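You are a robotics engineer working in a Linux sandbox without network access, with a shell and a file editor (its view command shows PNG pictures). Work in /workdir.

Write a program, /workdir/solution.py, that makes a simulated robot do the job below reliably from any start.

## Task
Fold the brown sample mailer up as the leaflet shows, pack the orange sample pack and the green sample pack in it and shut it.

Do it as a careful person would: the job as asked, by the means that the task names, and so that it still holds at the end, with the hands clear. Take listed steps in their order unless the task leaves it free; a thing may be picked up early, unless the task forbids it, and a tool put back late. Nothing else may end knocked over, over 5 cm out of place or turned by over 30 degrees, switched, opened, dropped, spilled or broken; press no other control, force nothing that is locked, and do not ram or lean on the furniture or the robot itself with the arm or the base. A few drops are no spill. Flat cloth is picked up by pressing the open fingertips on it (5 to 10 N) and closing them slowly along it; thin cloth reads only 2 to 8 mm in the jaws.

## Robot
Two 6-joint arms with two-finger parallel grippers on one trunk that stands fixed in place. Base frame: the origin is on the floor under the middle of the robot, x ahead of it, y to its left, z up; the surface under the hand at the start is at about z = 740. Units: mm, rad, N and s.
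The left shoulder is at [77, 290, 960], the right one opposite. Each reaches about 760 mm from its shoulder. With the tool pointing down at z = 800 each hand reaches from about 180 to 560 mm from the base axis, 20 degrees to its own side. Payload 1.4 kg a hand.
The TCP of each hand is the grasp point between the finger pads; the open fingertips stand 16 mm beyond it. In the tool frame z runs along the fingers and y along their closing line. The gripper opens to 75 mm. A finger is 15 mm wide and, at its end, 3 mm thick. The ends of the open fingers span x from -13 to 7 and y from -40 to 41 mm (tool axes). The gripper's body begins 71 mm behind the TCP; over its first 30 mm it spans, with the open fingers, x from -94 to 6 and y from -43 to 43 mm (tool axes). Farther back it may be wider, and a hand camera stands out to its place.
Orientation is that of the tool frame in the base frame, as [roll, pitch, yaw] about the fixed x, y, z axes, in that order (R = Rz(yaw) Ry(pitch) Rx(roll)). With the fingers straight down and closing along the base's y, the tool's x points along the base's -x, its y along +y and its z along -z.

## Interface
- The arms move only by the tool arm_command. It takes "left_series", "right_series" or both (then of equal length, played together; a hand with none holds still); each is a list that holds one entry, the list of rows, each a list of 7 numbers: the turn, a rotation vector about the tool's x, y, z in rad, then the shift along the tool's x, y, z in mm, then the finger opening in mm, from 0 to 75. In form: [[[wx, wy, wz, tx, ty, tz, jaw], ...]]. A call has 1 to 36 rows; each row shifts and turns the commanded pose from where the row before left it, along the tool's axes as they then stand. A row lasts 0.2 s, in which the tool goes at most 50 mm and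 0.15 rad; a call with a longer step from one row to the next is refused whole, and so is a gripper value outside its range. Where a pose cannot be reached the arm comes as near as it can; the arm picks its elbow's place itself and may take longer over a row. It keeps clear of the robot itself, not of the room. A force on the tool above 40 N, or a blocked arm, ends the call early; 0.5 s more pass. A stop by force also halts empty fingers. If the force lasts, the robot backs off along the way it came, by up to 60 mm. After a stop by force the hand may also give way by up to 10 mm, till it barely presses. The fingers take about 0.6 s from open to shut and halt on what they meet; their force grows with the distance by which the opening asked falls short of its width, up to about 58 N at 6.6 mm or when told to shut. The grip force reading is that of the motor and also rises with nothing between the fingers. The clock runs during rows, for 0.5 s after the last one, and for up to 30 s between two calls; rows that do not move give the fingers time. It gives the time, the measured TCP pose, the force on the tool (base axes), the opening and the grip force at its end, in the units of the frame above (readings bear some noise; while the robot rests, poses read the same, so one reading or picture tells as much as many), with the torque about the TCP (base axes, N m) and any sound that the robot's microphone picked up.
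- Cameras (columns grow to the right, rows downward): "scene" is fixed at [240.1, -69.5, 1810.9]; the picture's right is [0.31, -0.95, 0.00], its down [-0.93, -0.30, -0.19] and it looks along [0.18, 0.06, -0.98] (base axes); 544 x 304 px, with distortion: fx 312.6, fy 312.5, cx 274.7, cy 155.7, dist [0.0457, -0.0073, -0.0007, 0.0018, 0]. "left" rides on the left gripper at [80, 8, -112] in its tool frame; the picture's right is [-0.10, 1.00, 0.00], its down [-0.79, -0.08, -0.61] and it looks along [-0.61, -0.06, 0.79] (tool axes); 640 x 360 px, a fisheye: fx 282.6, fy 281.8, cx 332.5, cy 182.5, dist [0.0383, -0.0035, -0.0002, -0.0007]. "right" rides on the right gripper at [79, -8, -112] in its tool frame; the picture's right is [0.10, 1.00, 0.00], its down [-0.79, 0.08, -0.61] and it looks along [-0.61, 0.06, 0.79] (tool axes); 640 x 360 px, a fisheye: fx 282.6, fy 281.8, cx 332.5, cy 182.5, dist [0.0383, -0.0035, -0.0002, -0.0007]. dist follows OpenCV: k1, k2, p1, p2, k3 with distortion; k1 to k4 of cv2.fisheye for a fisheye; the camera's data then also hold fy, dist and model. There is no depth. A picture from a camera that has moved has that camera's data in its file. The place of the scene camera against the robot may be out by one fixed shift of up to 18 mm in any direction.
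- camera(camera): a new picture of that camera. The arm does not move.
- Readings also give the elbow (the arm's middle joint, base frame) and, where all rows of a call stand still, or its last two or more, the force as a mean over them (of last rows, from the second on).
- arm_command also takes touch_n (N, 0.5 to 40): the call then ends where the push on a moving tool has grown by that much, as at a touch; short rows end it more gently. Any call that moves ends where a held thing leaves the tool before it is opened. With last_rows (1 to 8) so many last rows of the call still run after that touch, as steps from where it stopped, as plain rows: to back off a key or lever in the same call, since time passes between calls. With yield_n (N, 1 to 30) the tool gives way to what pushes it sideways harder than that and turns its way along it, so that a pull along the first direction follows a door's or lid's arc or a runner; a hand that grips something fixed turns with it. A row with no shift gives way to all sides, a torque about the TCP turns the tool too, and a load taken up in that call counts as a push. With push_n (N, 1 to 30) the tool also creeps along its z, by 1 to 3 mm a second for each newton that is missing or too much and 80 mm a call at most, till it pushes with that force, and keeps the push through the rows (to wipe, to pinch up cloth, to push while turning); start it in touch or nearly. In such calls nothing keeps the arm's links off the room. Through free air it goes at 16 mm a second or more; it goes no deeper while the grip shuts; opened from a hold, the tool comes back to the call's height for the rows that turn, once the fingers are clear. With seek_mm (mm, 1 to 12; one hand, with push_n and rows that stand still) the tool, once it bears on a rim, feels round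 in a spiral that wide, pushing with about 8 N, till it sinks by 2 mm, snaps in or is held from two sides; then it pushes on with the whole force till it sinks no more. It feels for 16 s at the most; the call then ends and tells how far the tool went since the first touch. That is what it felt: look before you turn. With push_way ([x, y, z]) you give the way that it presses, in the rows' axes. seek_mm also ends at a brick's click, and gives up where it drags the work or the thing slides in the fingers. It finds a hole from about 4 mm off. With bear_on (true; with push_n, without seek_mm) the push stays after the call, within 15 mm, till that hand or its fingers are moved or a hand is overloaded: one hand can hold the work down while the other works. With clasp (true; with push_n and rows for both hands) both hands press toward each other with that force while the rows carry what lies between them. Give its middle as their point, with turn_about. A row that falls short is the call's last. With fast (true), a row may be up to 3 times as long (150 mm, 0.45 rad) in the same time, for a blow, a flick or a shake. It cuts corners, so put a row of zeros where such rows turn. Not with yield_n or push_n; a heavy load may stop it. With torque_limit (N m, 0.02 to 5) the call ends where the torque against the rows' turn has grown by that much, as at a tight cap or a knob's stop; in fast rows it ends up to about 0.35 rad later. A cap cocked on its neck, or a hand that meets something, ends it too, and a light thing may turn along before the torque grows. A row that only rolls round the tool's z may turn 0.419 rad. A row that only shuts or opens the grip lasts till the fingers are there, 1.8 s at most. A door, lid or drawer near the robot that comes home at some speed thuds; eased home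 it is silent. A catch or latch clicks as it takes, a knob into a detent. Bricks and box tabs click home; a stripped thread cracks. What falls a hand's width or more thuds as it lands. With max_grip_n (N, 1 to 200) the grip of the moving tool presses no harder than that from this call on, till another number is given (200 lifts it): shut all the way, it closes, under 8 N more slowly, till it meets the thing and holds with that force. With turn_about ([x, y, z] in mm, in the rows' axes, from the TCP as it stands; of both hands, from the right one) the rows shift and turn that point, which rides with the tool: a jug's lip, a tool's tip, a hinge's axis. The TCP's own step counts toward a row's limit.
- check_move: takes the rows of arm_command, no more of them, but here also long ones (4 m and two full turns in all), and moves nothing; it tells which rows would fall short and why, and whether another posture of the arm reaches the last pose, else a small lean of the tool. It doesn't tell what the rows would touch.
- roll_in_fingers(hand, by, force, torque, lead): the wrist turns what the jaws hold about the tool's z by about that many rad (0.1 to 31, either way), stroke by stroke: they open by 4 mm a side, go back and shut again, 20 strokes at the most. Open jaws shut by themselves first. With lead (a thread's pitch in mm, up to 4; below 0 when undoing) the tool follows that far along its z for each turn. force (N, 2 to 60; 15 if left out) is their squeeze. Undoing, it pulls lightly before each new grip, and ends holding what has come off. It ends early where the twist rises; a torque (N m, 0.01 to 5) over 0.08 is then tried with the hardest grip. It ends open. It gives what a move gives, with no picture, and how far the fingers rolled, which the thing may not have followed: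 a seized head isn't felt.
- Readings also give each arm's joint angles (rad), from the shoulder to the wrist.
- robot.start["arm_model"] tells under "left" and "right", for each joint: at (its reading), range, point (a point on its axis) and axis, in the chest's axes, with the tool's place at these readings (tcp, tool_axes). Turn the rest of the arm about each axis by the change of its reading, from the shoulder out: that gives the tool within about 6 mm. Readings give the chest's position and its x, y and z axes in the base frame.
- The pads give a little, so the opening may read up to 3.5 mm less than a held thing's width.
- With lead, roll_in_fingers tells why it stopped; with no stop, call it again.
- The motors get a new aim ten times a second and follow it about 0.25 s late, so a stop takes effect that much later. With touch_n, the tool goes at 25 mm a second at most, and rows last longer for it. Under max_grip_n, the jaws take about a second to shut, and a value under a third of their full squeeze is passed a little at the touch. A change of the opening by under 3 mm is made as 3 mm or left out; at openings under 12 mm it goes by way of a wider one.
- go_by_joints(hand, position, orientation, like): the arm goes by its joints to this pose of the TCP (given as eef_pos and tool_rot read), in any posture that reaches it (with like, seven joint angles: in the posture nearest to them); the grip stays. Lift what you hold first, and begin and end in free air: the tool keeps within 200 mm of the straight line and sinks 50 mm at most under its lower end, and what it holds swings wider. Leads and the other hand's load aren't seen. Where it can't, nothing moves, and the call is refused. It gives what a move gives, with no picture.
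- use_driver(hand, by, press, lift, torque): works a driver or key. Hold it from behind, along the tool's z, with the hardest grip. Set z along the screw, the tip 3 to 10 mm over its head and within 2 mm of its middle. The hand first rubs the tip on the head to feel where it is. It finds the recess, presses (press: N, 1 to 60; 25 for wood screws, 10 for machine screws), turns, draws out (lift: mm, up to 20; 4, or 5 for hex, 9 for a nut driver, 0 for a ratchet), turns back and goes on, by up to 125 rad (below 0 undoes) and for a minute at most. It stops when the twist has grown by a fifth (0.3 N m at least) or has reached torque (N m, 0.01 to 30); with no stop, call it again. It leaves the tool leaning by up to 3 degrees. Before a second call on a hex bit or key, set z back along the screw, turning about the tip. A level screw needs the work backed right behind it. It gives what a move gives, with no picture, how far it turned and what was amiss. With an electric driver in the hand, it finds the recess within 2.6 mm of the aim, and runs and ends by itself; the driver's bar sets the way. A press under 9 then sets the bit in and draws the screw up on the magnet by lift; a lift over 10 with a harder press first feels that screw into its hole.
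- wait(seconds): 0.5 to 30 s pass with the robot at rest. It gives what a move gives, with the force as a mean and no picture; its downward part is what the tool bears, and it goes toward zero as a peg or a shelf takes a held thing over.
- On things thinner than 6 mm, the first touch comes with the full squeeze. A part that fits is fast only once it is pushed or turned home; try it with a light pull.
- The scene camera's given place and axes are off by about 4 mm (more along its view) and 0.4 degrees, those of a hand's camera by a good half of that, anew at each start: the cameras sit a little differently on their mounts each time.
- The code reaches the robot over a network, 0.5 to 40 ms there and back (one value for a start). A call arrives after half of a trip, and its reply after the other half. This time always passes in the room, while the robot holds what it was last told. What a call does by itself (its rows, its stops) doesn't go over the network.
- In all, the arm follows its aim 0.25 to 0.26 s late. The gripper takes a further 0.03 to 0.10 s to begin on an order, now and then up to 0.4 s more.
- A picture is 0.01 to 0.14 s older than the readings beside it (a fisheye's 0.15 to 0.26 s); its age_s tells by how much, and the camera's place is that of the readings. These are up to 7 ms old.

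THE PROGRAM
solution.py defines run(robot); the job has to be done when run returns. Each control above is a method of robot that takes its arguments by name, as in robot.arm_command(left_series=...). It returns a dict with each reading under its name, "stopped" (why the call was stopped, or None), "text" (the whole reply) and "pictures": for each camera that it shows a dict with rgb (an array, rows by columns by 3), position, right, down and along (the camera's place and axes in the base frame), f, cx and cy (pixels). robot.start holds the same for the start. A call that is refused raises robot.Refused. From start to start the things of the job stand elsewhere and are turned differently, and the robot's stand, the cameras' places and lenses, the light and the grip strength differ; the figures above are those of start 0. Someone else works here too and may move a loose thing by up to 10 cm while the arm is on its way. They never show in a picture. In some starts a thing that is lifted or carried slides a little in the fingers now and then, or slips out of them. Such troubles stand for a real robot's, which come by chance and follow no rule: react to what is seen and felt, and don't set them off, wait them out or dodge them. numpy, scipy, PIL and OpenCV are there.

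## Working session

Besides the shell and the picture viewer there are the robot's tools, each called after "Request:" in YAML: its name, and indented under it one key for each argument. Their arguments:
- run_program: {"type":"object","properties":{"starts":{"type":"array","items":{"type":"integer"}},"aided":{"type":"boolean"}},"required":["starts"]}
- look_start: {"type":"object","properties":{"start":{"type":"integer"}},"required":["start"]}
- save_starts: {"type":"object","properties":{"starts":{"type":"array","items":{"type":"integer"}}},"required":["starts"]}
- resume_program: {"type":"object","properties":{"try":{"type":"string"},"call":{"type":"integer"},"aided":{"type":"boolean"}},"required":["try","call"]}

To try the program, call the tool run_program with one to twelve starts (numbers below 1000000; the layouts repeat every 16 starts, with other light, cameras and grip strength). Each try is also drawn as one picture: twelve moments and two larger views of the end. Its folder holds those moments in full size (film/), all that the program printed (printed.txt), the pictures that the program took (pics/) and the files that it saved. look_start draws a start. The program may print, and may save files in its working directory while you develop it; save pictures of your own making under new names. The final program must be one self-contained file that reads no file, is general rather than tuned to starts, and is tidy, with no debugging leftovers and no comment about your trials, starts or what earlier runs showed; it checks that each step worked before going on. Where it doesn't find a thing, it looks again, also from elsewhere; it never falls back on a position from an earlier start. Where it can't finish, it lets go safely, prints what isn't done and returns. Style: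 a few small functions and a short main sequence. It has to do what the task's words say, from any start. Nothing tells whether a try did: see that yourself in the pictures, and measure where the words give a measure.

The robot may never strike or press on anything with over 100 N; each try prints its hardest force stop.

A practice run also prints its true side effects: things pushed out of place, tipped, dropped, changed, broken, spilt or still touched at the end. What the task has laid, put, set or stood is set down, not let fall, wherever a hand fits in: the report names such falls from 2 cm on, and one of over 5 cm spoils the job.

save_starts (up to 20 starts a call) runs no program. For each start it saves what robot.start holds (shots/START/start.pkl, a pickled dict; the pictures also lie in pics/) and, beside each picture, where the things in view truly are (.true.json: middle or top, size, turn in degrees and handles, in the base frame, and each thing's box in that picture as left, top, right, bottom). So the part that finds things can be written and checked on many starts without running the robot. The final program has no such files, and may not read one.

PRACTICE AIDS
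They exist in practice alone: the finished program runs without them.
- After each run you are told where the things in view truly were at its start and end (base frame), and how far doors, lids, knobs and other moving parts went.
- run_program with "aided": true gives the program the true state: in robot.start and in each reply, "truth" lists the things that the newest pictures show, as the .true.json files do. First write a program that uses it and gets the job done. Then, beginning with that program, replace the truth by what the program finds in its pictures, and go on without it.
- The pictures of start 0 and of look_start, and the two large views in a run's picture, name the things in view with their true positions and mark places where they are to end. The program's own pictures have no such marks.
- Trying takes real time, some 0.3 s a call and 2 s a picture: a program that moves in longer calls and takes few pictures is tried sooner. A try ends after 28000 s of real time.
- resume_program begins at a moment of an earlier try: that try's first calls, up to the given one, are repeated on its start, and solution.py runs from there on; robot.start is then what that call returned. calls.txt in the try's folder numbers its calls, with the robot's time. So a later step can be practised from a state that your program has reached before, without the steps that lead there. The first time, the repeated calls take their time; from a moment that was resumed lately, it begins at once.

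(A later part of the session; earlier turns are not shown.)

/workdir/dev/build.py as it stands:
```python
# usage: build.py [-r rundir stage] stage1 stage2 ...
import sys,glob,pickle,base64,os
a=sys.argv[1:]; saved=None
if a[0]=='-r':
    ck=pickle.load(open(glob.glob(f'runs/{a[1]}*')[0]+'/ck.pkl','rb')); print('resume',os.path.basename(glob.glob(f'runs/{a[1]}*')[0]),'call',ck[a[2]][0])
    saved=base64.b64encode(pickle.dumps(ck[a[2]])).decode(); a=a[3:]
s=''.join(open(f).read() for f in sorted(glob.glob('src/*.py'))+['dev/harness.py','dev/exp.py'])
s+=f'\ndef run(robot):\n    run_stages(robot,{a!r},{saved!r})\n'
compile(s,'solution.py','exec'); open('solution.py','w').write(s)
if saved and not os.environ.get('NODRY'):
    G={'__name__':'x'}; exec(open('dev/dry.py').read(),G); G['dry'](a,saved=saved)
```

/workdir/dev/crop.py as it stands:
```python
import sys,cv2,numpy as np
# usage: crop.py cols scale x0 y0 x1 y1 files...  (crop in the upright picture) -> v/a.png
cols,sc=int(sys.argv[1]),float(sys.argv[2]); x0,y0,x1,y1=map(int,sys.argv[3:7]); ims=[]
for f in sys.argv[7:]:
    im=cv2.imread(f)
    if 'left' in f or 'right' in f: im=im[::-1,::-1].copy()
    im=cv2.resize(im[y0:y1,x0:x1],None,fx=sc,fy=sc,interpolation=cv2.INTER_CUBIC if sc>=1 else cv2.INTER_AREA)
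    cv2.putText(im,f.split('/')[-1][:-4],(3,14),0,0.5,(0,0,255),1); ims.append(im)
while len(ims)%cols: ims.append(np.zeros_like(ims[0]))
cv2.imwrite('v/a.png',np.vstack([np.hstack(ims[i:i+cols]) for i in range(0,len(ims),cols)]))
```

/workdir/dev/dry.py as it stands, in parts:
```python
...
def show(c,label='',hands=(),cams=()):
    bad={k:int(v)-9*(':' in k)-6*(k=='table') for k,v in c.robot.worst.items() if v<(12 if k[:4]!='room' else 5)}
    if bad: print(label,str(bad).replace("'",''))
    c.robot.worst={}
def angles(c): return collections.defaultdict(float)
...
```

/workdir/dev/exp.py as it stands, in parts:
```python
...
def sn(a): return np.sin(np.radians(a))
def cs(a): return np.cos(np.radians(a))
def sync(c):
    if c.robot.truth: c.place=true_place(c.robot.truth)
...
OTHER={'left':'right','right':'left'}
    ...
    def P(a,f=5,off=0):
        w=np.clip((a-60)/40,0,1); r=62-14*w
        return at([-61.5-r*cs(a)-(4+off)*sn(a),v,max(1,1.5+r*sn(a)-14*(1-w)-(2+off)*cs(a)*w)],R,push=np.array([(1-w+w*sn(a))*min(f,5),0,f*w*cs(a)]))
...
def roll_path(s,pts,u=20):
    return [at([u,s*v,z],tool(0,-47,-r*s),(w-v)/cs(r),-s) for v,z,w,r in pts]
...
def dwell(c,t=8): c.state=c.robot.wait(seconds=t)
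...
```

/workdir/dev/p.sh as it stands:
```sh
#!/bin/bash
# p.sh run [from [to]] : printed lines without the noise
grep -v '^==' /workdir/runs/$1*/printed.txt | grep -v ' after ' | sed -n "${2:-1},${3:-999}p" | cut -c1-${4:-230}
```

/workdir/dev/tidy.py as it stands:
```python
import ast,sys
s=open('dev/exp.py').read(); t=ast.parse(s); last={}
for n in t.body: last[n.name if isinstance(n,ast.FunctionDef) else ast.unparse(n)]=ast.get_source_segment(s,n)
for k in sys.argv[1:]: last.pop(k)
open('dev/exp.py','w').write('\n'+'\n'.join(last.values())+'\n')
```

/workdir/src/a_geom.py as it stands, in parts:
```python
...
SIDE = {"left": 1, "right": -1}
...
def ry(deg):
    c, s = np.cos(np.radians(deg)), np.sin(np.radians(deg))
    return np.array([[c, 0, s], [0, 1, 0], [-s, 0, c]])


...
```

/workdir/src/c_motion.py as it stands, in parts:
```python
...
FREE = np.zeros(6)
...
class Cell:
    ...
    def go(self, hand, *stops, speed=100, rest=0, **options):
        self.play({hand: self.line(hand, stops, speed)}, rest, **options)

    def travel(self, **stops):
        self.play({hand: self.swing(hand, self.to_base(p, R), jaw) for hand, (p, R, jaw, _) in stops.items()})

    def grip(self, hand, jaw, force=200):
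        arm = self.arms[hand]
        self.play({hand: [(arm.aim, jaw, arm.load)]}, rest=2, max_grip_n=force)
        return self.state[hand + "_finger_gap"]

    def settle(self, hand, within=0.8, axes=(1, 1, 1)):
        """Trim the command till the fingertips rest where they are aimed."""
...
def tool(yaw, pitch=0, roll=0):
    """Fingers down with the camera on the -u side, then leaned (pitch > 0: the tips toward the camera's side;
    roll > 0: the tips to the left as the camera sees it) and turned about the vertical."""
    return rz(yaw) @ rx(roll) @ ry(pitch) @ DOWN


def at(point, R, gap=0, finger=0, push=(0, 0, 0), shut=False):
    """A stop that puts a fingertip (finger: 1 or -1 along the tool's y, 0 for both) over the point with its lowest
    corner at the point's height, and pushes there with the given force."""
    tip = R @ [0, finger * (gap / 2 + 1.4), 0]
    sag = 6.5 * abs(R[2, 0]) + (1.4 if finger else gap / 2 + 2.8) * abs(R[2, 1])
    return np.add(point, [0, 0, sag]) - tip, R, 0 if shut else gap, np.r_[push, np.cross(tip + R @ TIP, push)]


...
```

Request:
resume_program:
  try: "073_start15"
  call: 182
  aided: true

```text
start 15: the program ran to its end; ended at 371 s after 36 calls; force stops 0; side effects: sample mailer is still touched; sample mailer left inner is still touched; sample mailer left roll is still touched; picture: runs/075_start15/film.png
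truly, at the start (base frame, mm): brown sample mailer middle [391.0, 93.0, 741.0], turned -108.0 degrees; orange sample pack middle [458.0, 483.0, 749.0], turned 11.0 degrees; brown sample mailer inside top [394.0, 92.0, 743.0], turned -108.0 degrees; green sample pack middle [363.0, -279.0, 749.0], turned 155.0 degrees; brown sample mailer right inner wall middle [331.0, -96.0, 741.0], turned to 0.0 degrees (shut 90.0, open 0.0); brown sample mailer right wall top middle [341.0, -64.0, 741.0], turned to 0.0 degrees (shut 90.0, open 0.0); brown sample mailer right outer wall middle [352.0, -31.0, 741.0], turned to 0.0 degrees (shut 90.0, open 0.0); brown sample mailer left front ear middle [340.0, 238.0, 741.0], turned to -0.0 degrees (shut 90.0, open 0.0); brown sample mailer right front ear middle [266.0, 4.0, 741.0], turned to -0.0 degrees (shut 90.0, open 0.0); brown sample mailer right back ear middle [441.0, -51.0, 741.0], turned to 0.0 degrees (shut 90.0, open 0.0); brown sample mailer left outer wall middle [430.0, 217.0, 741.0], turned to 0.0 degrees (shut 90.0, open 0.0); brown sample mailer front wall middle [302.0, 121.0, 741.0], turned to 0.0 degrees (shut 90.0, open 0.0); brown sample mailer left wall top middle [440.0, 251.0, 741.0], turned to 0.0 degrees (shut 90.0, open 0.0); brown sample mailer left inner wall middle [451.0, 283.0, 741.0], turned to 0.0 degrees (shut 90.0, open 0.0); brown sample mailer right lid wing middle [534.0, -68.0, 741.0], turned to 0.0 degrees (shut 90.0, open 0.0); brown sample mailer left back ear middle [515.0, 183.0, 741.0], turned to 0.0 degrees (shut 90.0, open 0.0)
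truly, at the end (base frame, mm): brown sample mailer middle [401.0, 26.0, 741.0], turned -96.0 degrees; orange sample pack middle [458.0, 483.0, 749.0], turned 11.0 degrees; brown sample mailer inside top [405.0, 25.0, 743.0], turned -96.0 degrees; green sample pack middle [363.0, -279.0, 749.0], turned 155.0 degrees; brown sample mailer left inner wall middle [409.0, 108.0, 779.0], turned to 100.3 degrees (shut 90.0, open 0.0); brown sample mailer left outer wall middle [411.0, 124.0, 773.0], turned to 88.6 degrees (shut 90.0, open 0.0); brown sample mailer left back ear middle [446.0, 117.0, 773.0], turned to 89.4 degrees (shut 90.0, open 0.0); brown sample mailer left wall top middle [411.0, 122.0, 806.0], turned to 60.4 degrees (shut 90.0, open 0.0); brown sample mailer left front ear middle [377.0, 124.0, 771.0], turned to 89.5 degrees (shut 90.0, open 0.0); brown sample mailer right front ear middle [359.0, -64.0, 771.0], turned to 93.4 degrees (shut 90.0, open 0.0); brown sample mailer front wall middle [341.0, 32.0, 773.0], turned to 91.3 degrees (shut 90.0, open 0.0); brown sample mailer right back ear middle [427.0, -71.0, 773.0], turned to 92.1 degrees (shut 90.0, open 0.0); brown sample mailer back wall middle [464.0, 19.0, 773.0], turned to 86.9 degrees (shut 90.0, open 0.0); brown sample mailer right outer wall middle [388.0, -104.0, 742.0], turned to 0.0 degrees (shut 90.0, open 0.0); brown sample mailer left lid wing middle [518.0, 125.0, 849.0], turned to 1.3 degrees (shut 90.0, open 0.0); brown sample mailer right wall top middle [385.0, -138.0, 742.0], turned to 0.1 degrees (shut 90.0, open 0.0)
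truly, parts that move: brown sample mailer right inner wall turns from 90 (shut) to 0 (open) degrees: 0 at the start, 0 to 13.4 on the way, 13.4 at the end; brown sample mailer right wall top turns from 90 (shut) to 0 (open) degrees: 0 at the start, 0 to 0.1 on the way, 0.1 at the end; brown sample mailer right outer wall turns from 90 (shut) to 0 (open) degrees: 0 at the start, 0 to 0 on the way, 0 at the end; brown sample mailer left front ear turns from 90 (shut) to 0 (open) degrees: -0 at the start, -0 to 95.5 on the way, 89.5 at the end; brown sample mailer right front ear turns from 90 (shut) to 0 (open) degrees: -0 at the start, -0 to 93.4 on the way, 93.4 at the end; brown sample mailer right back ear turns from 90 (shut) to 0 (open) degrees: 0 at the start, 0 to 92.1 on the way, 92.1 at the end; brown sample mailer left outer wall turns from 90 (shut) to 0 (open) degrees: 0 at the start, 0 to 90.5 on the way, 88.6 at the end; brown sample mailer front wall turns from 90 (shut) to 0 (open) degrees: 0 at the start, 0 to 92.2 on the way, 91.3 at the end
== square(c,'left') call 182 t 330.0
186 square: L[-4.9 72.2 56.5] e[-6.9 0.2 -0.5] f[-4 3 12] g38/1 |box [0. 0. 0.] z0 t0| Li=13 F=92 B=86 LFe=95 RFe=93 LBe=89 RBe=92 lid=-40 Lw=1
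188 squared: L[ 3.2 172.7 115.8] e[3.2 2.7 0.8] f[-4 -1 1] g0/43 |box [0. 0. 0.] z0 t0| Li=13 F=92 B=86 LFe=95 RFe=93 LBe=89 RBe=92 lid=-40 Lw=1
189 after square(c,'left'): |box [0. 0. 0.] z0 t0| Li=13 F=92 B=86 LFe=95 RFe=93 LBe=89 RBe=92 lid=-40 Lw=1
== sweep(c,'left') call 189 t 338.5
197 under: L[ -5.6 230. 1.6] e[-2.6 17.2 -7.9] f[-1 13 2] g0/43 |box [0. 0. 0.] z0 t0| Lt=-2 Li=9 Ri=13 F=92 B=86 LFe=95 RFe=93 LBe=89 RBe=92 lid=-40
200 up: L[ 11.5 107.6 111. ] e[-4.3 0.9 -2.5] f[3 1 0] g0/43 |box [ 0.5 -0.2 -0.2] z0 t0| Lo=72 Lt=7 Li=28 F=92 B=86 LFe=95 RFe=93 LBe=89 RBe=92 Lw=1
201 after sweep(c,'left'): |box [ 0.5 -0.2 -0.2] z0 t0| Lo=72 Lt=7 Li=27 F=92 B=86 LFe=95 RFe=93 LBe=89 RBe=92 Lw=1
== roll(c,'left') call 201 t 353.8
203 180: L[22.9 78.5 60.4] e[ 2.9 -1.8 3.9] f[-3 1 4] g71/0 |box [0. 0. 0.] z0 t0| Lo=90 Lt=15 Li=71 F=92 B=86 LFe=95 RFe=93 LBe=90 RBe=92 Lw=1
205 270: L[28.4 91.3 25.1] e[ 8.4 -3.6 8.4] f[-8 2 10] g16/7 |box [0. 0. 0.] z0 t0| Lo=90 Lt=39 Li=128 F=91 B=86 LFe=90 RFe=93 LBe=90 RBe=92 Lw=1
207 pressed: L[28.5 91.2 17.1] e[ 6.5 -2.8 5.3] f[ 5 -2 14] g13/4 |box [0. 0. 0.] z0 t0| Lo=90 Lt=48 Li=124 F=91 B=86 LFe=90 RFe=93 LBe=90 RBe=92 Lw=1
  [call 208 stopped: stopped in row 1 (left hand): the held thing left the tool; th]
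210 pressed: L[23.8 93.7 9.3] e[ 1.8 -0.3 -1.5] f[-2 1 27] g12/0 |box [0. 0. 0.] z0 t0| Lo=89 Lt=69 Li=106 F=91 B=86 LFe=89 RFe=93 LBe=89 RBe=92 Lw=1
212 sq: L[22.6 93.9 7.8] e[ 0.6 -0.1 -3. ] f[-1 1 25] g9/24 |box [0.2 0. 0.2] z0 t0| Lo=90 Lt=69 Li=110 F=91 B=86 LFe=89 RFe=93 LBe=89 RBe=92 Lw=1
213 after roll(c,'left'): |box [0.2 0. 0.2] z0 t0| Lo=90 Lt=69 Li=110 F=91 B=86 LFe=89 RFe=93 LBe=89 RBe=92 Lw=1
== letgo(c,'left') call 213 t 364.9
215 open: L[25.4 87.5 17.3] e[ 3.4 -6.5 0.6] f[ 1 -2 -2] g30/0 |box [0.2 0. 0.2] z0 t0| Lo=88 Lt=60 Li=99 F=91 B=86 LFe=89 RFe=93 LBe=89 RBe=92 Lw=1
217 later: L[25.1 87.7 17.2] e[ 3.1 -6.3 0.5] f[ 1 -1 -1] g30/0 |box [0.2 0. 0.2] z0 t0| Lo=88 Lt=60 Li=100 F=91 B=86 LFe=89 RFe=93 LBe=89 RBe=92 Lw=1
218 after letgo(c,'left'): |box [0.2 0. 0.2] z0 t0| Lo=88 Lt=60 Li=100 F=91 B=86 LFe=89 RFe=93 LBe=89 RBe=92 Lw=1
```

```bash
cd /workdir && dev/p.sh 051 1 30 170; dev/p.sh 052 1 14 170; dev/p.sh 053 1 14 170; grep -il "click\|sound" runs/*/printed.txt; python3 - <<'EOF'
import pickle
L=pickle.load(open('/workdir/runs/075_start15/log.pkl','rb')); print(list(L[-2]['state'].keys()))
for t in L[-1]['state']['truth']:
    if 'left inner' in t['name'] or 'left wall top' in t['name'] or 'left outer' in t['name']: print(t)
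EOF
```

```text
  [call 188 stopped: stopped in row 1 (right hand): the held thing left the tool; the commanded pose is now the measured one]
  [call 189 stopped: stopped in row 4 (right hand): the held thing left the tool; the commanded pose is now the measured one]
192 pressed: R[ 29.1 -96.7 16.4] e[ 3.1 -2.2 3.7] f[-3 -1 22] g9/19 |box [ 0.8 0.2 -0.1] z0 t0| Ro=90 Rt=62 Ri=117 F=83 B=84 LFe=98 RFe=89 LBe=91 RBe=89 Lw=14
199 -66: L[-72. 80.9 49.6] e[-6. 0.9 -4.1] f[-6 0 2] g0/43 |box [ 0.8 0.5 -0.1] z1 t0| Lt=-1 Ro=90 Rt=63 Ri=116 F=83 B=84 LFe=71 RFe=89 LBe=69 RBe=89
201 -58: L[-71.6 81.3 49.9] e[-13.6 1.3 -3.8] f[-7 1 2] g0/43 |box [ 0.8 0.5 -0.1] z1 t0| Lt=-1 Ro=90 Rt=63 Ri=116 F=83 B=84 LFe=71 RFe=89 LBe=69 RBe=89
206 72: L[77.3 83.5 54.9] e[ 5.3 3.5 -3.4] f[ 5 0 -4] g0/43 |box [-0.7 2.6 1.4] z2 t1| Ro=90 Rt=68 Ri=111 B=88 LFe=71 RFe=90 LBe=69 RBe=90 lid=3 Lw=19
208 64: L[70.7 85.2 55.5] e[ 6.7 5.2 -2.9] f[ 6 0 -4] g0/43 |box [-2.7 3.5 2.5] z3 t1| Ro=90 Rt=69 Ri=110 B=91 LFe=71 RFe=89 LBe=69 RBe=89 lid=1 Lw=18
210 sq: R[ 29.6 -92.6 16.1] e[3.6 1.9 3.3] f[-2 -2 18] g9/20 |box [-1.8 3.7 2. ] z2 t1| Lt=-1 Li=16 Ro=90 Rt=69 Ri=110 F=83 B=90 RFe=89 LBe=69 RBe=89 Lw=14
212 8: R[ 30. -91.9 15.2] e[4. 2.6 3.5] f[-4 -2 26] g13/1 |box [-2. 3.4 2.3] z3 t1| Lt=-1 Li=16 Ro=89 Rt=69 Ri=109 F=83 B=90 RFe=89 LBe=69 RBe=89 Lw=14
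214 14: R[ 26.8 -95.3 11.3] e[ 0.8 -0.8 -0.4] f[-4 -1 26] g13/0 |box [-2. 3.4 2.3] z3 t1| Lt=-1 Li=16 Ro=89 Rt=69 Ri=109 F=83 B=89 RFe=89 LBe=69 RBe=89 Lw=14
216 20: R[ 25.1 -96.9 7.8] e[-0.9 -2.4 -4. ] f[ 0 0 33] g13/0 |box [-2. 3.4 2.3] z3 t1| Lt=-1 Li=16 Ro=89 Rt=69 Ri=108 F=83 B=89 RFe=89 LBe=69 RBe=89 Lw=14
218 sq: R[ 24.8 -97.8 7.2] e[-1.2 -3.3 -4.6] f[-1 0 29] g9/27 |box [-0.8 4.4 1.5] z2 t1| Lt=-1 Li=16 Ro=89 Rt=77 Ri=102 F=83 B=88 RFe=89 LBe=68 RBe=89 Lw=14
221 open: R[ 25.7 -95. 20. ] e[-0.3 -0.5 1.3] f[ 1 2 -3] g50/0 |box [-6.7 0. 1.3] z0 t0| Lt=-1 Li=16 Ro=89 Rt=72 Ri=106 F=83 B=87 RFe=89 LBe=68 RBe=89 Lw=14
124 hold: L[-17.1 42.9 1.6] e[-9.1 7.9 -8.7] f[ 0 -3 28] g69/0 |box [0.5 0. 0. ] z0 t0| Rt=1 Ri=13 F=70 B=67 LBe=-1
131 out: |box [0.2 0.5 0.3] z0 t0| Rt=1 Ri=13 F=63 B=58 RFe=68 LBe=-1 RBe=68
136 up: R[ 0.7 -97. 73.7] e[ 3.7 -2.1 0.4] f[-1 -3 3] g0/41 |box [2. 2.5 1.2] z0 t0| Ro=90 Rt=3 Ri=17 F=63 B=58 RFe=90 LBe=-1 RBe=90
138 out: R[ -3.4 -190.2 60.1] e[-0.4 -3.2 -3.9] f[0 1 2] g0/41 |box [2. 2.5 1.2] z0 t0| Li=13 Ro=41 Rt=1 Ri=15 F=63 B=58 RFe=68 LBe=-1 RBe=68
144 hold: R[-12.3 -45. 2.6] e[ -4.3 -10. -7.6] f[-1 0 25] g69/0 |box [2. 2.5 1.2] z0 t0| Li=13 Ro=41 Rt=1 Ri=15 F=63 B=58 RFe=68 LBe=-1 RBe=68
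151 out: |box [ 0. -0.5 -0.1] z0 t0| Li=13 Ro=33 Rt=1 F=65 B=59 LFe=71 RFe=67 LBe=67 RBe=68 Lw=15
156 up: L[-2.1 80.6 68.9] e[ 0.9 3.5 -0.4] f[-4 5 7] g0/43 |box [ 2. -2.5 -1.2] z0 t0| Lo=103 Lt=6 Li=19 Ro=33 Rt=1 F=63 B=59 LFe=128 RFe=67 LBe=120 RBe=68 Lw=15
158 out: L[ -5.8 183.9 70.1] e[-2.8 2.5 -1.1] f[0 0 3] g0/43 |box [ 2. -2.5 -1.2] z0 t0| Lo=48 Lt=1 Li=17 Ro=33 Rt=1 Ri=15 F=62 B=58 LFe=71 RFe=67 LBe=67 RBe=68
173 over: R[-33.3 -77.4 77.4] e[ 0.7 -0.5 0.3] f[0 1 0] g70/0 |box [-0.9 -1.9 0.6] z0 t0| Ro=23 Ri=13 F=62 B=58 RFe=67 LBe=67 RBe=68 lid=5 Lw=15
175 land: R[-35. -79.6 65.2] e[-1. -2.8 -3.9] f[1 0 3] g70/0 |box [-1.7 -2.6 1.4] z0 t0| Ro=20 Ri=12 F=62 B=58 RFe=67 LBe=67 RBe=68 lid=5 Lw=15
177 drag: R[ -4. -78.6 62.8] e[-2.9 -1.8 -1.3] f[-4 0 7] g67/0 |box [-11.3 5.1 10.1] z5 t3| Ro=18 Ri=12 F=83 B=83 RFe=69 LBe=75 RBe=68 lid=7 Lw=15
179 press: R[ -4.7 -78.7 59.7] e[-3.7 -1.8 -4.3] f[ 1 -1 14] g67/0 |box [-11.3 5.1 10.1] z6 t3| Ro=17 Ri=12 F=83 B=83 RFe=69 LBe=74 RBe=68 lid=7 Lw=15
181 in: R[ -9. -67.4 60.6] e[-8. -4.5 -3.3] f[-3 -7 20] g68/0 |box [-10.2 6.4 9.8] z3 t2| Ro=18 Ri=12 F=79 B=83 RFe=86 LBe=74 RBe=81 lid=8 Lw=15
183 held: R[ -8.7 -65.4 60.9] e[-7.7 -2.5 -3. ] f[-3 -4 18] g68/0 |box [-10.2 6.4 9.8] z0 t0| Li=17 Ro=18 Ri=12 F=79 B=82 RFe=88 LBe=74 RBe=83 lid=5 Lw=15
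124 hold: R[-13.6 -45.8 2.5] e[ -5.6 -10.8 -7.7] f[-2 1 26] g69/0 |box [0.5 0. 0. ] z0 t0| Li=13 Rt=1 F=70 B=67 LBe=-1 Lw=15
131 out: |box [ 0.2 0. -0.2] z0 t0| Li=13 Rt=1 F=64 B=60 LFe=71 LBe=68 Lw=15
136 up: L[-0.7 79.3 69.4] e[2.3 2.3 0.1] f[-4 4 7] g0/44 |box [ 2.2 -2.2 -1.4] z0 t0| Lo=104 Lt=7 Li=19 Rt=1 F=63 B=59 LFe=129 LBe=123 Lw=15
138 out: L[ -1.7 183.1 67.2] e[ 1.3 1.6 -4. ] f[-2 -2 0] g0/43 |box [ 2.2 -2.2 -1.4] z0 t0| Lo=49 Lt=1 Li=17 Rt=1 Ri=13 F=61 B=58 LFe=71 LBe=68
144 hold: L[-17.3 41.7 1.6] e[-9.3 6.7 -8.6] f[-3 -2 27] g69/0 |box [ 2.2 -2.2 -1.4] z0 t0| Lo=48 Lt=1 Li=17 Rt=1 Ri=13 F=61 B=58 LFe=71 LBe=68
151 out: |box [0. 0. 0.] z0 t0| Lo=37 Lt=1 Li=17 Rt=1 Ri=13 F=65 B=52 LFe=68 RFe=70 LBe=68 RBe=69
156 up: R[ 0.9 -78.9 71. ] e[ 3.9 -1.8 1.8] f[-3 -5 6] g0/43 |box [2. 2.2 1.2] z0 t0| Lo=37 Lt=1 Li=17 Ro=103 Rt=6 Ri=17 F=63 B=52 LFe=68 RFe=128 LBe=68 RBe=113
158 out: R[ -7.2 -184.3 70.2] e[-4.2 -2.8 -1. ] f[0 0 2] g0/43 |box [2. 2.2 1.2] z0 t0| Lo=37 Lt=1 Li=17 Ro=48 Rt=1 Ri=15 F=61 B=52 LFe=68 RFe=70 LBe=68 RBe=69
169 over: R[ 33.1 -92.9 88.5] e[ 0.5 -0. 0.2] f[0 1 0] g75/0 |box [0. 0. 0.] z0 t0| Lo=37 Lt=1 Ro=23 Rt=-1 Ri=11 F=61 B=52 LFe=68 RFe=70 LBe=68 RBe=69
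172 drag: R[ 1.4 -94.3 73.9] e[ 4.1 -1.4 1.1] f[ 4 -3 6] g75/0 |box [0. 0. 0.] z0 t0| Lo=37 Lt=1 Ro=16 Rt=-1 Ri=11 F=61 B=76 LFe=68 RFe=70 LBe=69 RBe=66
174 land: R[ -7.4 -89.2 64.4] e[-4.4 -4.2 -2.6] f[ 2 -5 9] g75/0 |box [0. 0. 0.] z0 t0| Lo=37 Lt=1 Ro=15 Rt=-1 Ri=11 F=63 B=82 LFe=68 RFe=72 LBe=76 RBe=75
176 in: R[ 2.2 -73.5 64.8] e[-1.8 -1.5 -4.2] f[-5 -1 10] g75/0 |box [0. 0. 0.] z0 t0| Lo=37 Lt=1 Ro=18 Rt=-1 Ri=11 F=67 B=73 LFe=68 RFe=83 LBe=68 RBe=105
181 on: R[ 5.2 -72.6 64.9] e[ 1.2 -0.6 -4.1] f[-3 -2 10] g75/0 |box [ 0.5 0. -0. ] z1 t0| Lo=81 Lt=2 Li=19 Ro=18 Rt=-1 Ri=11 LFe=85 RFe=70 LBe=86 RBe=108 Lw=15
183 shut: R[ 2.1 -67.4 53.3] e[-1.9 -1.4 -3.7] f[-3 -2 16] g30/0 |box [ 0. -0.3 0. ] z0 t0| Lo=79 Lt=2 Li=20 Ro=16 Rt=-1 B=92 LFe=84 RFe=70 LBe=89 RBe=112 Lw=-3
['stopped', 'time', 'left_eef_pos', 'left_tool_rot', 'left_wrist_force', 'left_mean force', 'left_ft_torque', 'left_finger_gap', 'left_grasp_force', 'left_joint angles', 'left_elbow', 'right_eef_pos', 'right_tool_rot', 'right_wrist_force', 'right_mean force', 'right_ft_torque', 'right_finger_gap', 'right_grasp_force', 'right_joint angles', 'right_elbow', "left joints allow a turn about the tool's z of", 'chest position', 'chest axes', 'truth']
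{'name': 'brown sample mailer left inner wall', 'centre': [409.0, 108.0, 779.0], 'handles': [[408.0, 100.0, 757.0]], 'moves': 'turns', 'axis': [1.0, -0.1, 0.0], 'pivot': [410.0, 119.0, 808.0], 'now': 99.7, 'shut_open': [90.0, 0.0]}
{'name': 'brown sample mailer left outer wall', 'centre': [411.0, 124.0, 773.0], 'moves': 'turns', 'axis': [1.0, -0.1, 0.0], 'pivot': [411.0, 123.0, 741.0], 'now': 88.6, 'shut_open': [90.0, 0.0]}
{'name': 'brown sample mailer left wall top', 'centre': [411.0, 122.0, 806.0], 'moves': 'turns', 'axis': [1.0, -0.1, 0.0], 'pivot': [411.0, 125.0, 804.0], 'now': 60.9, 'shut_open': [90.0, 0.0]}
```

```bash
cd /workdir && ls runs/075*/pics/*right.png && python3 dev/crop.py 2 1 0 0 640 360 $(ls runs/075*/pics/*right.png | tail -5 | head -4)
```

```text
runs/075_start15/pics/247_right.png
runs/075_start15/pics/250_right.png
runs/075_start15/pics/252_right.png
runs/075_start15/pics/254_right.png
runs/075_start15/pics/257_right.png
runs/075_start15/pics/259_right.png
runs/075_start15/pics/263_right.png
runs/075_start15/pics/265_right.png
```

View /workdir/v/a.png

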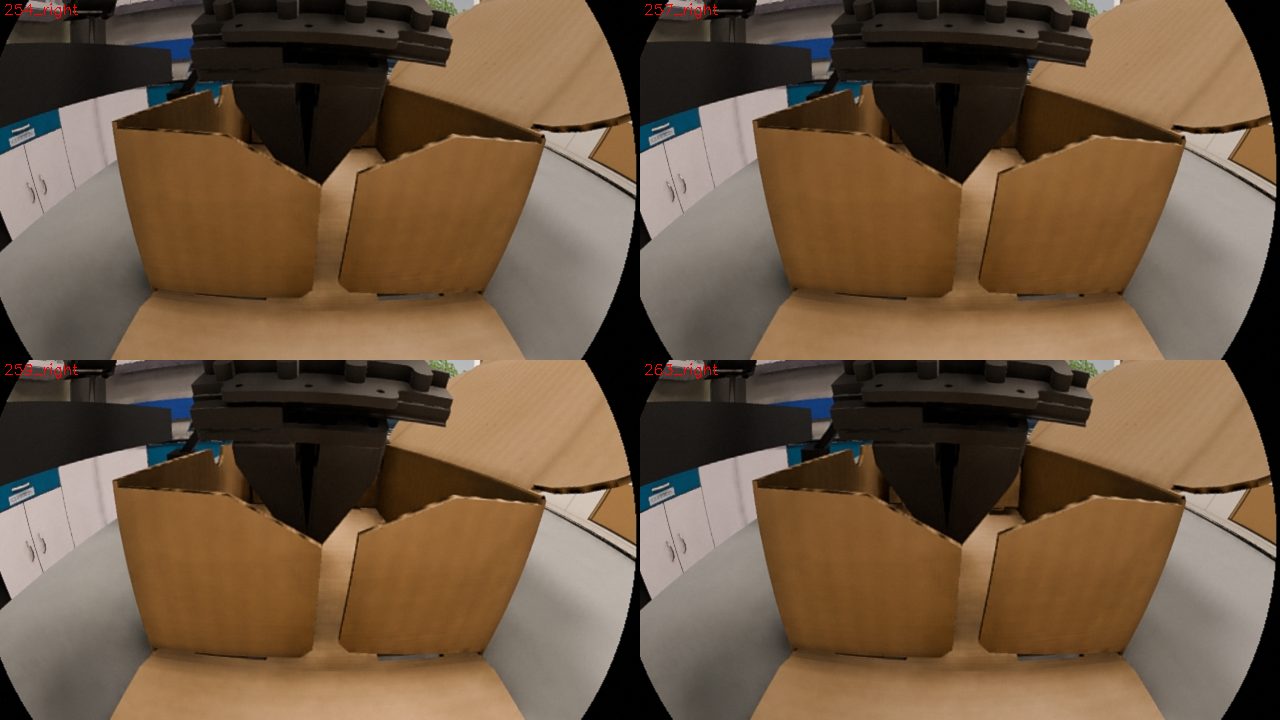

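```bash
cd /workdir && cat >> dev/exp.py <<'EOF'
def flap(s,a,r,u=-3,pitch=-22): return at([u,s*(101+r*cs(a)),r*sn(a)],tool(0,pitch,-s*np.interp(a,[0,30,90],[47,50,30])))
def sweep(c,h):
    s=SIDE[h]; sync(c); c.travel(**{h:flap(s,30,165)}); c.go(h,flap(s,6,150)); c.go(h,flap(s,1.6,140),speed=50); c.settle(h,1); c.go(h,flap(s,1.8,121),speed=40); show(c,'under',[h],[h]); c.angles[h+' inner']=0
    c.go(h,*[flap(s,a,np.interp(a,[5,30,90],[119,112,108]),np.interp(a,[40,90],[-3,17]),np.interp(a,[40,90],[-22,-47])) for a in (*range(5,85,10),87)],speed=80); show(c,'up',[h],[h])
def roll(c,h):
    s=SIDE[h]; o=OTHER[h]; sync(c)
    c.go(h,*roll_path(s,[(81,111,101,28),(69,107,107,27),(60,99,112,25),(52,89,114,23),(47,78,113,22),(46,64,112,20),(48,49,110,16),(55,35,104,12),(66,25,102,6),(78,21,102,0)]),speed=50); show(c,250,[h],[o])
    R=tool(0,-47,4*s); P=lambda z,f=0,j=0: (np.array([22,96*s,z]),R,j,np.array([0,0,-f,0,0,0.]))
    c.go(h,P(22,0,20),speed=30); c.grip(h,0,6); show(c,'grip',[h],[o])
    for z,f in ((16,3),(12,8),(11,13),(10,18),(9,22)):
        c.go(h,P(z,f),speed=20,rest=2); show(c,'pressed',[h],[o])
EOF
python3 dev/tidy.py;  python3 dev/build.py -r 075 "sweep(c,'left')" "roll(c,'left')" "letgo(c,'left')" | head -1
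```

```text
resume 075_start15 call 201
```

Request:
resume_program:
  try: "075_start15"
  call: 201
  aided: true

```text
start 15: the program ran to its end; ended at 375 s after 21 calls; force stops 0; side effects: sample mailer is still touched; sample mailer left inner is still touched; picture: runs/076_start15/film.png
truly, at the start (base frame, mm): brown sample mailer middle [391.0, 93.0, 741.0], turned -108.0 degrees; orange sample pack middle [458.0, 483.0, 749.0], turned 11.0 degrees; brown sample mailer inside top [394.0, 92.0, 743.0], turned -108.0 degrees; green sample pack middle [363.0, -279.0, 749.0], turned 155.0 degrees; brown sample mailer right inner wall middle [331.0, -96.0, 741.0], turned to 0.0 degrees (shut 90.0, open 0.0); brown sample mailer right wall top middle [341.0, -64.0, 741.0], turned to 0.0 degrees (shut 90.0, open 0.0); brown sample mailer right outer wall middle [352.0, -31.0, 741.0], turned to 0.0 degrees (shut 90.0, open 0.0); brown sample mailer left front ear middle [340.0, 238.0, 741.0], turned to -0.0 degrees (shut 90.0, open 0.0); brown sample mailer right front ear middle [266.0, 4.0, 741.0], turned to -0.0 degrees (shut 90.0, open 0.0); brown sample mailer right back ear middle [441.0, -51.0, 741.0], turned to 0.0 degrees (shut 90.0, open 0.0); brown sample mailer left outer wall middle [430.0, 217.0, 741.0], turned to 0.0 degrees (shut 90.0, open 0.0); brown sample mailer front wall middle [302.0, 121.0, 741.0], turned to 0.0 degrees (shut 90.0, open 0.0); brown sample mailer left wall top middle [440.0, 251.0, 741.0], turned to 0.0 degrees (shut 90.0, open 0.0); brown sample mailer left inner wall middle [451.0, 283.0, 741.0], turned to 0.0 degrees (shut 90.0, open 0.0); brown sample mailer right lid wing middle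 [534.0, -68.0, 741.0], turned to 0.0 degrees (shut 90.0, open 0.0); brown sample mailer left back ear middle [515.0, 183.0, 741.0], turned to 0.0 degrees (shut 90.0, open 0.0)
truly, at the end (base frame, mm): brown sample mailer middle [401.0, 26.0, 741.0], turned -96.0 degrees; orange sample pack middle [458.0, 483.0, 749.0], turned 11.0 degrees; brown sample mailer inside top [405.0, 25.0, 743.0], turned -96.0 degrees; green sample pack middle [363.0, -279.0, 749.0], turned 155.0 degrees; brown sample mailer left outer wall middle [411.0, 124.0, 773.0], turned to 89.0 degrees (shut 90.0, open 0.0); brown sample mailer left inner wall middle [410.0, 110.0, 779.0], turned to 107.4 degrees (shut 90.0, open 0.0); brown sample mailer left back ear middle [446.0, 117.0, 773.0], turned to 89.5 degrees (shut 90.0, open 0.0); brown sample mailer left wall top middle [411.0, 122.0, 807.0], turned to 55.6 degrees (shut 90.0, open 0.0); brown sample mailer left front ear middle [377.0, 124.0, 771.0], turned to 89.5 degrees (shut 90.0, open 0.0); brown sample mailer right front ear middle [359.0, -64.0, 771.0], turned to 93.4 degrees (shut 90.0, open 0.0); brown sample mailer front wall middle [341.0, 32.0, 773.0], turned to 91.3 degrees (shut 90.0, open 0.0); brown sample mailer right back ear middle [427.0, -71.0, 773.0], turned to 92.1 degrees (shut 90.0, open 0.0); brown sample mailer back wall middle [464.0, 19.0, 773.0], turned to 86.9 degrees (shut 90.0, open 0.0); brown sample mailer right outer wall middle [388.0, -104.0, 742.0], turned to 0.0 degrees (shut 90.0, open 0.0); brown sample mailer left lid wing middle [518.0, 125.0, 849.0], turned to 1.3 degrees (shut 90.0, open 0.0); brown sample mailer lid middle [507.0, 15.0, 848.0], turned to -40.3 degrees (shut 90.0,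 open 0.0)
truly, parts that move: brown sample mailer right inner wall turns from 90 (shut) to 0 (open) degrees: 0 at the start, 0 to 13.4 on the way, 13.4 at the end; brown sample mailer right wall top turns from 90 (shut) to 0 (open) degrees: 0 at the start, 0 to 0 on the way, 0 at the end; brown sample mailer right outer wall turns from 90 (shut) to 0 (open) degrees: 0 at the start, 0 to 0 on the way, 0 at the end; brown sample mailer left front ear turns from 90 (shut) to 0 (open) degrees: -0 at the start, -0 to 95.5 on the way, 89.5 at the end; brown sample mailer right front ear turns from 90 (shut) to 0 (open) degrees: -0 at the start, -0 to 93.4 on the way, 93.4 at the end; brown sample mailer right back ear turns from 90 (shut) to 0 (open) degrees: 0 at the start, 0 to 92.1 on the way, 92.1 at the end; brown sample mailer left outer wall turns from 90 (shut) to 0 (open) degrees: 0 at the start, 0 to 90.5 on the way, 89 at the end; brown sample mailer front wall turns from 90 (shut) to 0 (open) degrees: 0 at the start, 0 to 92.2 on the way, 91.3 at the end
== roll(c,'left') call 201 t 353.8
203 250: L[26.9 86.9 32.8] e[ 6.9 -4.5 7.1] f[-3 3 5] g23/3 |box [0. 0. 0.] z0 t0| Lo=90 Lt=15 Li=138 F=91 B=86 LFe=90 RFe=93 LBe=90 RBe=92 lid=-40 Lw=1
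206 grip: L[29.8 90.5 28.7] e[ 7.8 -5.5 6.7] f[-5 1 6] g20/4 |box [0. 0. 0.] z0 t0| Lo=90 Lt=31 Li=131 F=91 B=86 LFe=90 RFe=93 LBe=90 RBe=92 lid=-40 Lw=1
208 pressed: L[31.6 90.9 22. ] e[ 9.6 -5.1 6. ] f[0 0 5] g17/13 |box [0.2 0. 0.2] z0 t0| Lo=90 Lt=38 Li=129 F=91 B=86 LFe=90 RFe=93 LBe=90 RBe=92 lid=-40 Lw=1
210 pressed: L[29.5 92.7 16.9] e[ 7.5 -3.3 4.9] f[ 0 -1 17] g13/5 |box [0.2 0. 0.2] z0 t0| Lo=90 Lt=50 Li=124 F=91 B=86 LFe=90 RFe=93 LBe=90 RBe=92 lid=-40 Lw=1
212 pressed: L[28.3 94.4 14.1] e[ 6.3 -1.6 3.1] f[-4 1 24] g10/5 |box [0.2 0. 0.2] z0 t0| Lo=90 Lt=65 Li=114 F=91 B=87 LFe=89 RFe=93 LBe=89 RBe=92 lid=-40 Lw=1
214 pressed: L[24.9 96.9 9.3] e[ 2.9 0.9 -0.7] f[-5 0 26] g10/5 |box [0.2 0. 0.2] z0 t0| Lo=90 Lt=66 Li=113 F=91 B=87 LFe=89 RFe=93 LBe=89 RBe=92 lid=-40 Lw=1
216 pressed: L[23.4 97.1 6.8] e[ 1.4 1.1 -2.2] f[-6 1 32] g10/6 |box [0.2 0. 0.2] z0 t0| Lo=90 Lt=67 Li=112 F=91 B=87 LFe=89 RFe=93 LBe=89 RBe=92 lid=-40 Lw=1
217 after roll(c,'left'): |box [0.2 0. 0.2] z0 t0| Lo=90 Lt=68 Li=111 F=91 B=87 LFe=89 RFe=93 LBe=89 RBe=92 lid=-40 Lw=1
== letgo(c,'left') call 217 t 368.6
219 open: L[23.4 91.4 19.6] e[ 1.4 -2.6 2.8] f[ 3 -3 -4] g30/1 |box [0.2 0. 0.2] z0 t0| Lo=89 Lt=55 Li=107 F=91 B=86 LFe=89 RFe=93 LBe=89 RBe=92 lid=-40 Lw=1
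221 later: L[23.4 91.4 19.5] e[ 1.4 -2.6 2.8] f[ 2 -2 -3] g30/1 |box [0.2 0. 0.2] z0 t0| Lo=89 Lt=55 Li=107 F=91 B=86 LFe=89 RFe=93 LBe=89 RBe=92 lid=-40 Lw=1
222 after letgo(c,'left'): |box [0.2 0. 0.2] z0 t0| Lo=89 Lt=55 Li=107 F=91 B=86 LFe=89 RFe=93 LBe=89 RBe=92 lid=-40 Lw=1
```

```bash
cd /workdir && cat >> dev/exp.py <<'EOF'
def ease(c,h,end,to=87.8):
    s=SIDE[h]; R=ry(-end*20)@tool(80*s,25); sync(c); P=lambda u,z=52: (np.array([end*u,62*s,z]),R,0,FREE)
    c.go(h,P(10,100),P(40,90),P(48)); c.go(h,P(52),speed=20); c.settle(h,0.7); c.go(h,P(60+52*cs(to)-2.7),speed=15,rest=1); show(c,'eased',[h],[h])
    c.go(h,P(45),P(20,100),at([0,170*s,120],tool(60*s,20)))
EOF
python3 dev/tidy.py;  python3 dev/build.py -r 075 "square(c,'left')" "ease(c,'left',-1)" "sweep(c,'left')" "roll(c,'left')" "letgo(c,'left')"
```

```text
resume 075_start15 call 189
eased {lfin:front: -2, lfin:left front ear: -4}
end ease(c,'left',-1) {lfin:left front ear: -4}
under {lfin:left inner: -3}
grip {lfin:left front ear: -2, lfin:left back ear: -3}
pressed {lfin:left front ear: -3, lfin:left back ear: -2}
pressed {lfin:left front ear: -4, lfin:left back ear: -3}
pressed {lfin:left front ear: -4, lfin:left back ear: -3}
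pressed {lfin:left front ear: -3, lfin:left back ear: -2}
pressed {lfin:left front ear: -3, lfin:left back ear: -2}
open {lfin:left front ear: 1, lfin:left back ear: 2}
time 34
```

```bash
cd /workdir && sed -i 's/R=ry(-end\*20)@tool(80\*s,25); sync(c); P=lambda u,z=52: (np.array(\[end\*u,62\*s,z\])/R=ry(-end*20)@tool(72*s,20); sync(c); P=lambda u,z=52: (np.array([end*u,54*s,z])/' dev/exp.py;  python3 dev/build.py -r 075 "square(c,'left')" "ease(c,'left',-1)" "sweep(c,'left')" "roll(c,'left')" "letgo(c,'left')" | head -4
```

```text
resume 075_start15 call 189
eased {lfin:front: -1, lfin:left front ear: 1, lbody:left wing: -6}
end ease(c,'left',-1) {lbody:left wing: -7}
under {lfin:left inner: -3}
```

```bash
cd /workdir && sed -i 's/R=ry(-end\*20)@tool(72\*s,20)/R=tool(76*s,20)/; s/P(60+52\*cs(to)-2.7)/P(60+62.5*cs(to)-6.5)/; s/P(40,90),P(48)); c.go(h,P(52),speed=20)/P(40,90),P(44)); c.go(h,P(48),speed=20)/' dev/exp.py;  python3 dev/build.py -r 075 "square(c,'left')" "ease(c,'left',-1)" "sweep(c,'left')" "roll(c,'left')" "letgo(c,'left')" | head -4
```

```text
resume 075_start15 call 189
eased {lfin:front: -2}
under {lfin:left inner: -3}
grip {lfin:left front ear: -2, lfin:left back ear: -3}
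```

Request:
resume_program:
  try: "075_start15"
  call: 189
  aided: true

```text
start 15: the program ran to its end; ended at 382 s after 37 calls; force stops 1, the hardest at 43 N; side effects: sample mailer is still touched; sample mailer left side is still touched; sample mailer left inner is still touched; sample mailer left roll is still touched; picture: runs/077_start15/film.png
truly, at the start (base frame, mm): brown sample mailer middle [391.0, 93.0, 741.0], turned -108.0 degrees; orange sample pack middle [458.0, 483.0, 749.0], turned 11.0 degrees; brown sample mailer inside top [394.0, 92.0, 743.0], turned -108.0 degrees; green sample pack middle [363.0, -279.0, 749.0], turned 155.0 degrees; brown sample mailer right inner wall middle [331.0, -96.0, 741.0], turned to 0.0 degrees (shut 90.0, open 0.0); brown sample mailer right wall top middle [341.0, -64.0, 741.0], turned to 0.0 degrees (shut 90.0, open 0.0); brown sample mailer right outer wall middle [352.0, -31.0, 741.0], turned to 0.0 degrees (shut 90.0, open 0.0); brown sample mailer left front ear middle [340.0, 238.0, 741.0], turned to -0.0 degrees (shut 90.0, open 0.0); brown sample mailer right front ear middle [266.0, 4.0, 741.0], turned to -0.0 degrees (shut 90.0, open 0.0); brown sample mailer right back ear middle [441.0, -51.0, 741.0], turned to 0.0 degrees (shut 90.0, open 0.0); brown sample mailer left outer wall middle [430.0, 217.0, 741.0], turned to 0.0 degrees (shut 90.0, open 0.0); brown sample mailer front wall middle [302.0, 121.0, 741.0], turned to 0.0 degrees (shut 90.0, open 0.0); brown sample mailer left wall top middle [440.0, 251.0, 741.0], turned to 0.0 degrees (shut 90.0, open 0.0); brown sample mailer left inner wall middle [451.0, 283.0, 741.0], turned to 0.0 degrees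 (shut 90.0, open 0.0); brown sample mailer right lid wing middle [534.0, -68.0, 741.0], turned to 0.0 degrees (shut 90.0, open 0.0); brown sample mailer left back ear middle [515.0, 183.0, 741.0], turned to 0.0 degrees (shut 90.0, open 0.0)
truly, at the end (base frame, mm): brown sample mailer middle [401.0, 26.0, 741.0], turned -95.0 degrees; orange sample pack middle [458.0, 483.0, 749.0], turned 11.0 degrees; brown sample mailer inside top [405.0, 26.0, 743.0], turned -95.0 degrees; green sample pack middle [363.0, -279.0, 749.0], turned 155.0 degrees; brown sample mailer left back ear middle [445.0, 118.0, 773.0], turned to 89.7 degrees (shut 90.0, open 0.0); brown sample mailer left outer wall middle [410.0, 124.0, 773.0], turned to 90.1 degrees (shut 90.0, open 0.0); brown sample mailer left inner wall middle [410.0, 118.0, 776.0], turned to 109.0 degrees (shut 90.0, open 0.0); brown sample mailer left wall top middle [410.0, 121.0, 806.0], turned to 71.1 degrees (shut 90.0, open 0.0); brown sample mailer left front ear middle [375.0, 124.0, 772.0], turned to 89.7 degrees (shut 90.0, open 0.0); brown sample mailer right front ear middle [358.0, -63.0, 772.0], turned to 93.4 degrees (shut 90.0, open 0.0); brown sample mailer front wall middle [339.0, 32.0, 773.0], turned to 88.8 degrees (shut 90.0, open 0.0); brown sample mailer right back ear middle [427.0, -71.0, 773.0], turned to 92.1 degrees (shut 90.0, open 0.0); brown sample mailer back wall middle [464.0, 20.0, 773.0], turned to 87.0 degrees (shut 90.0, open 0.0); brown sample mailer right outer wall middle [389.0, -103.0, 742.0], turned to 0.0 degrees (shut 90.0, open 0.0); brown sample mailer left lid wing middle [517.0, 126.0, 849.0], turned to 1.3 degrees (shut 90.0, open 0.0); brown sample mailer right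 wall top middle [385.0, -138.0, 742.0], turned to 0.1 degrees (shut 90.0, open 0.0)
truly, parts that move: brown sample mailer right inner wall turns from 90 (shut) to 0 (open) degrees: 0 at the start, 0 to 13.4 on the way, 13.4 at the end; brown sample mailer right wall top turns from 90 (shut) to 0 (open) degrees: 0 at the start, 0 to 0.1 on the way, 0.1 at the end; brown sample mailer right outer wall turns from 90 (shut) to 0 (open) degrees: 0 at the start, 0 to 0 on the way, 0 at the end; brown sample mailer left front ear turns from 90 (shut) to 0 (open) degrees: -0 at the start, -0 to 95.5 on the way, 89.7 at the end; brown sample mailer right front ear turns from 90 (shut) to 0 (open) degrees: -0 at the start, -0 to 93.4 on the way, 93.4 at the end; brown sample mailer right back ear turns from 90 (shut) to 0 (open) degrees: 0 at the start, 0 to 92.1 on the way, 92.1 at the end; brown sample mailer left outer wall turns from 90 (shut) to 0 (open) degrees: 0 at the start, 0 to 90.4 on the way, 90.1 at the end; brown sample mailer front wall turns from 90 (shut) to 0 (open) degrees: 0 at the start, 0 to 92.2 on the way, 88.8 at the end
LBe=89 RBe=92 lid=-40
199 after ease(c,'left',-1): |box [0. 0. 0.] z0 t0| Li=13 F=88 B=86 LFe=95 RFe=93 LBe=89 RBe=92 Lw=1
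== sweep(c,'left') call 199 t 350.8
208 under: L[ -4.6 225.7 4.8] e[-1.6 3.7 -2.7] f[ 2 4 -2] g0/43 |box [0.2 0. 0.2] z0 t0| Li=16 Ri=13 F=88 B=86 LFe=95 RFe=93 LBe=89 RBe=92 lid=-40
210 up: L[ 10.3 104.6 109.8] e[-5.5 -2.1 -3.6] f[ 3 0 -2] g0/43 |box [0.2 0.2 0.3] z0 t0| Lo=74 Lt=7 Li=28 F=88 B=86 LFe=95 RFe=93 LBe=89 RBe=92 Lw=1
211 after sweep(c,'left'): |box [0.2 0.2 0.3] z0 t0| Lo=74 Lt=6 Li=27 F=88 B=86 LFe=95 RFe=93 LBe=89 RBe=92 Lw=1
== roll(c,'left') call 211 t 366.3
213 250: L[26.4 85.5 32.3] e[ 6.4 -5.9 6.6] f[-2 1 5] g24/2 |box [0. 0. 0.] z0 t0| Lo=90 Lt=13 Li=139 F=88 B=86 LFe=90 RFe=93 LBe=90 RBe=92 Lw=1
  [call 214 stopped: stopped in row 2 (left hand): the held thing left the tool; th]
217 grip: L[28.1 90.3 27.5] e[ 6.1 -5.7 5.5] f[-1 -1 5] g18/5 |box [ 0.2 0. -0. ] z0 t0| Lo=90 Lt=36 Li=129 F=88 B=86 LFe=90 RFe=93 LBe=90 RBe=92 Lw=1
219 pressed: L[29.6 90.8 20.4] e[ 7.6 -5.2 4.4] f[-1 -1 8] g18/3 |box [ 0.2 0. -0. ] z0 t0| Lo=90 Lt=41 Li=127 F=88 B=86 LFe=90 RFe=93 LBe=90 RBe=92 Lw=1
221 pressed: L[28.5 91. 16.5] e[ 6.5 -5. 4.5] f[-6 -1 25] g17/2 |box [ 0.2 0. -0. ] z0 t0| Lo=90 Lt=43 Li=125 F=88 B=86 LFe=90 RFe=93 LBe=90 RBe=92 Lw=1
223 pressed: L[25.8 93.7 12. ] e[ 3.8 -2.3 1. ] f[-6 -2 26] g14/5 |box [ 0.2 0. -0. ] z0 t0| Lo=90 Lt=48 Li=124 F=88 B=86 LFe=90 RFe=93 LBe=90 RBe=92 Lw=1
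225 pressed: L[22.9 96.7 8. ] e[ 0.9 0.7 -2. ] f[-7 1 32] g10/5 |box [ 0.2 0. -0. ] z0 t0| Lo=90 Lt=58 Li=120 F=88 B=87 LFe=90 RFe=93 LBe=90 RBe=92 Lw=1
  [call 226 stopped: stopped in row 3 (left hand): the force on the tool passed its]
Traceback (most recent call last):
  File "solution.py", line 565, in run_stages
    eval(name if '(' in name else name+'(c)')
    ~~~~^^^^^^^^^^^^^^^^^^^^^^^^^^^^^^^^^^^^^
  File "<string>", line 1, in <module>
  File "solution.py", line 646, in roll
    c.go(h,P(z,f),speed=20,rest=2); show(c,'pressed',[h],[o])
    ~~~~^^^^^^^^^^^^^^^^^^^^^^^^^^
  File "solution.py", line 420, in go
    self.play({hand: self.line(hand, stops, speed)}, rest, **options)
    ~~~~~~~~~^^^^^^^^^^^^^^^^^^^^^^^^^^^^^^^^^^^^^^^^^^^^^^^^^^^^^^^^
  File "solution.py", line 415, in play
    raise Failed("a move was stopped: " + stop)
<run_path>.Failed: a move was stopped: stopped in row 3 (left hand): the force on the tool passed its limit at 43 N (the readings are from after the stop); the commanded pose is now the measured one
```

```bash
cd /workdir && cat >> dev/exp.py <<'EOF'
def roll(c,h):
    s=SIDE[h]; o=OTHER[h]; sync(c)
    c.go(h,*roll_path(s,[(81,111,101,28),(69,107,107,27),(60,99,112,25),(52,89,114,23),(47,78,113,22),(46,64,112,20),(48,49,110,16),(55,35,104,12),(66,25,102,6),(78,21,102,2),(87,20,100,0)]),speed=50,rest=1); show(c,260,[h],[o])
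def latch(c,h):
    s=SIDE[h]; o=OTHER[h]
    R=tool(0,-47); P=lambda z,f,j: (np.array([24,(101-j/2)*s,z]),R,j,np.array([0,0,-f,0,0,0.]))
    c.go(h,P(16,0,13),P(14,3,19),speed=20,rest=2); show(c,'loose',[h],[o])
    for z,f,j in ((12,7,19),(11,11,19),(10,14,19),(10,14,14),(10,14,10),(10,14,14)):
        c.go(h,P(z,f,j),speed=20,rest=3); show(c,'pressed',[h],[o])
    dwell(c,5); show(c,'dwelt',[h],[o])
EOF
python3 dev/tidy.py;  python3 dev/build.py -r 077 "sweep(c,'left')" "roll(c,'left')" "latch(c,'left')" "letgo(c,'left')" | head -1
```

```text
resume 077_start15 call 211
```

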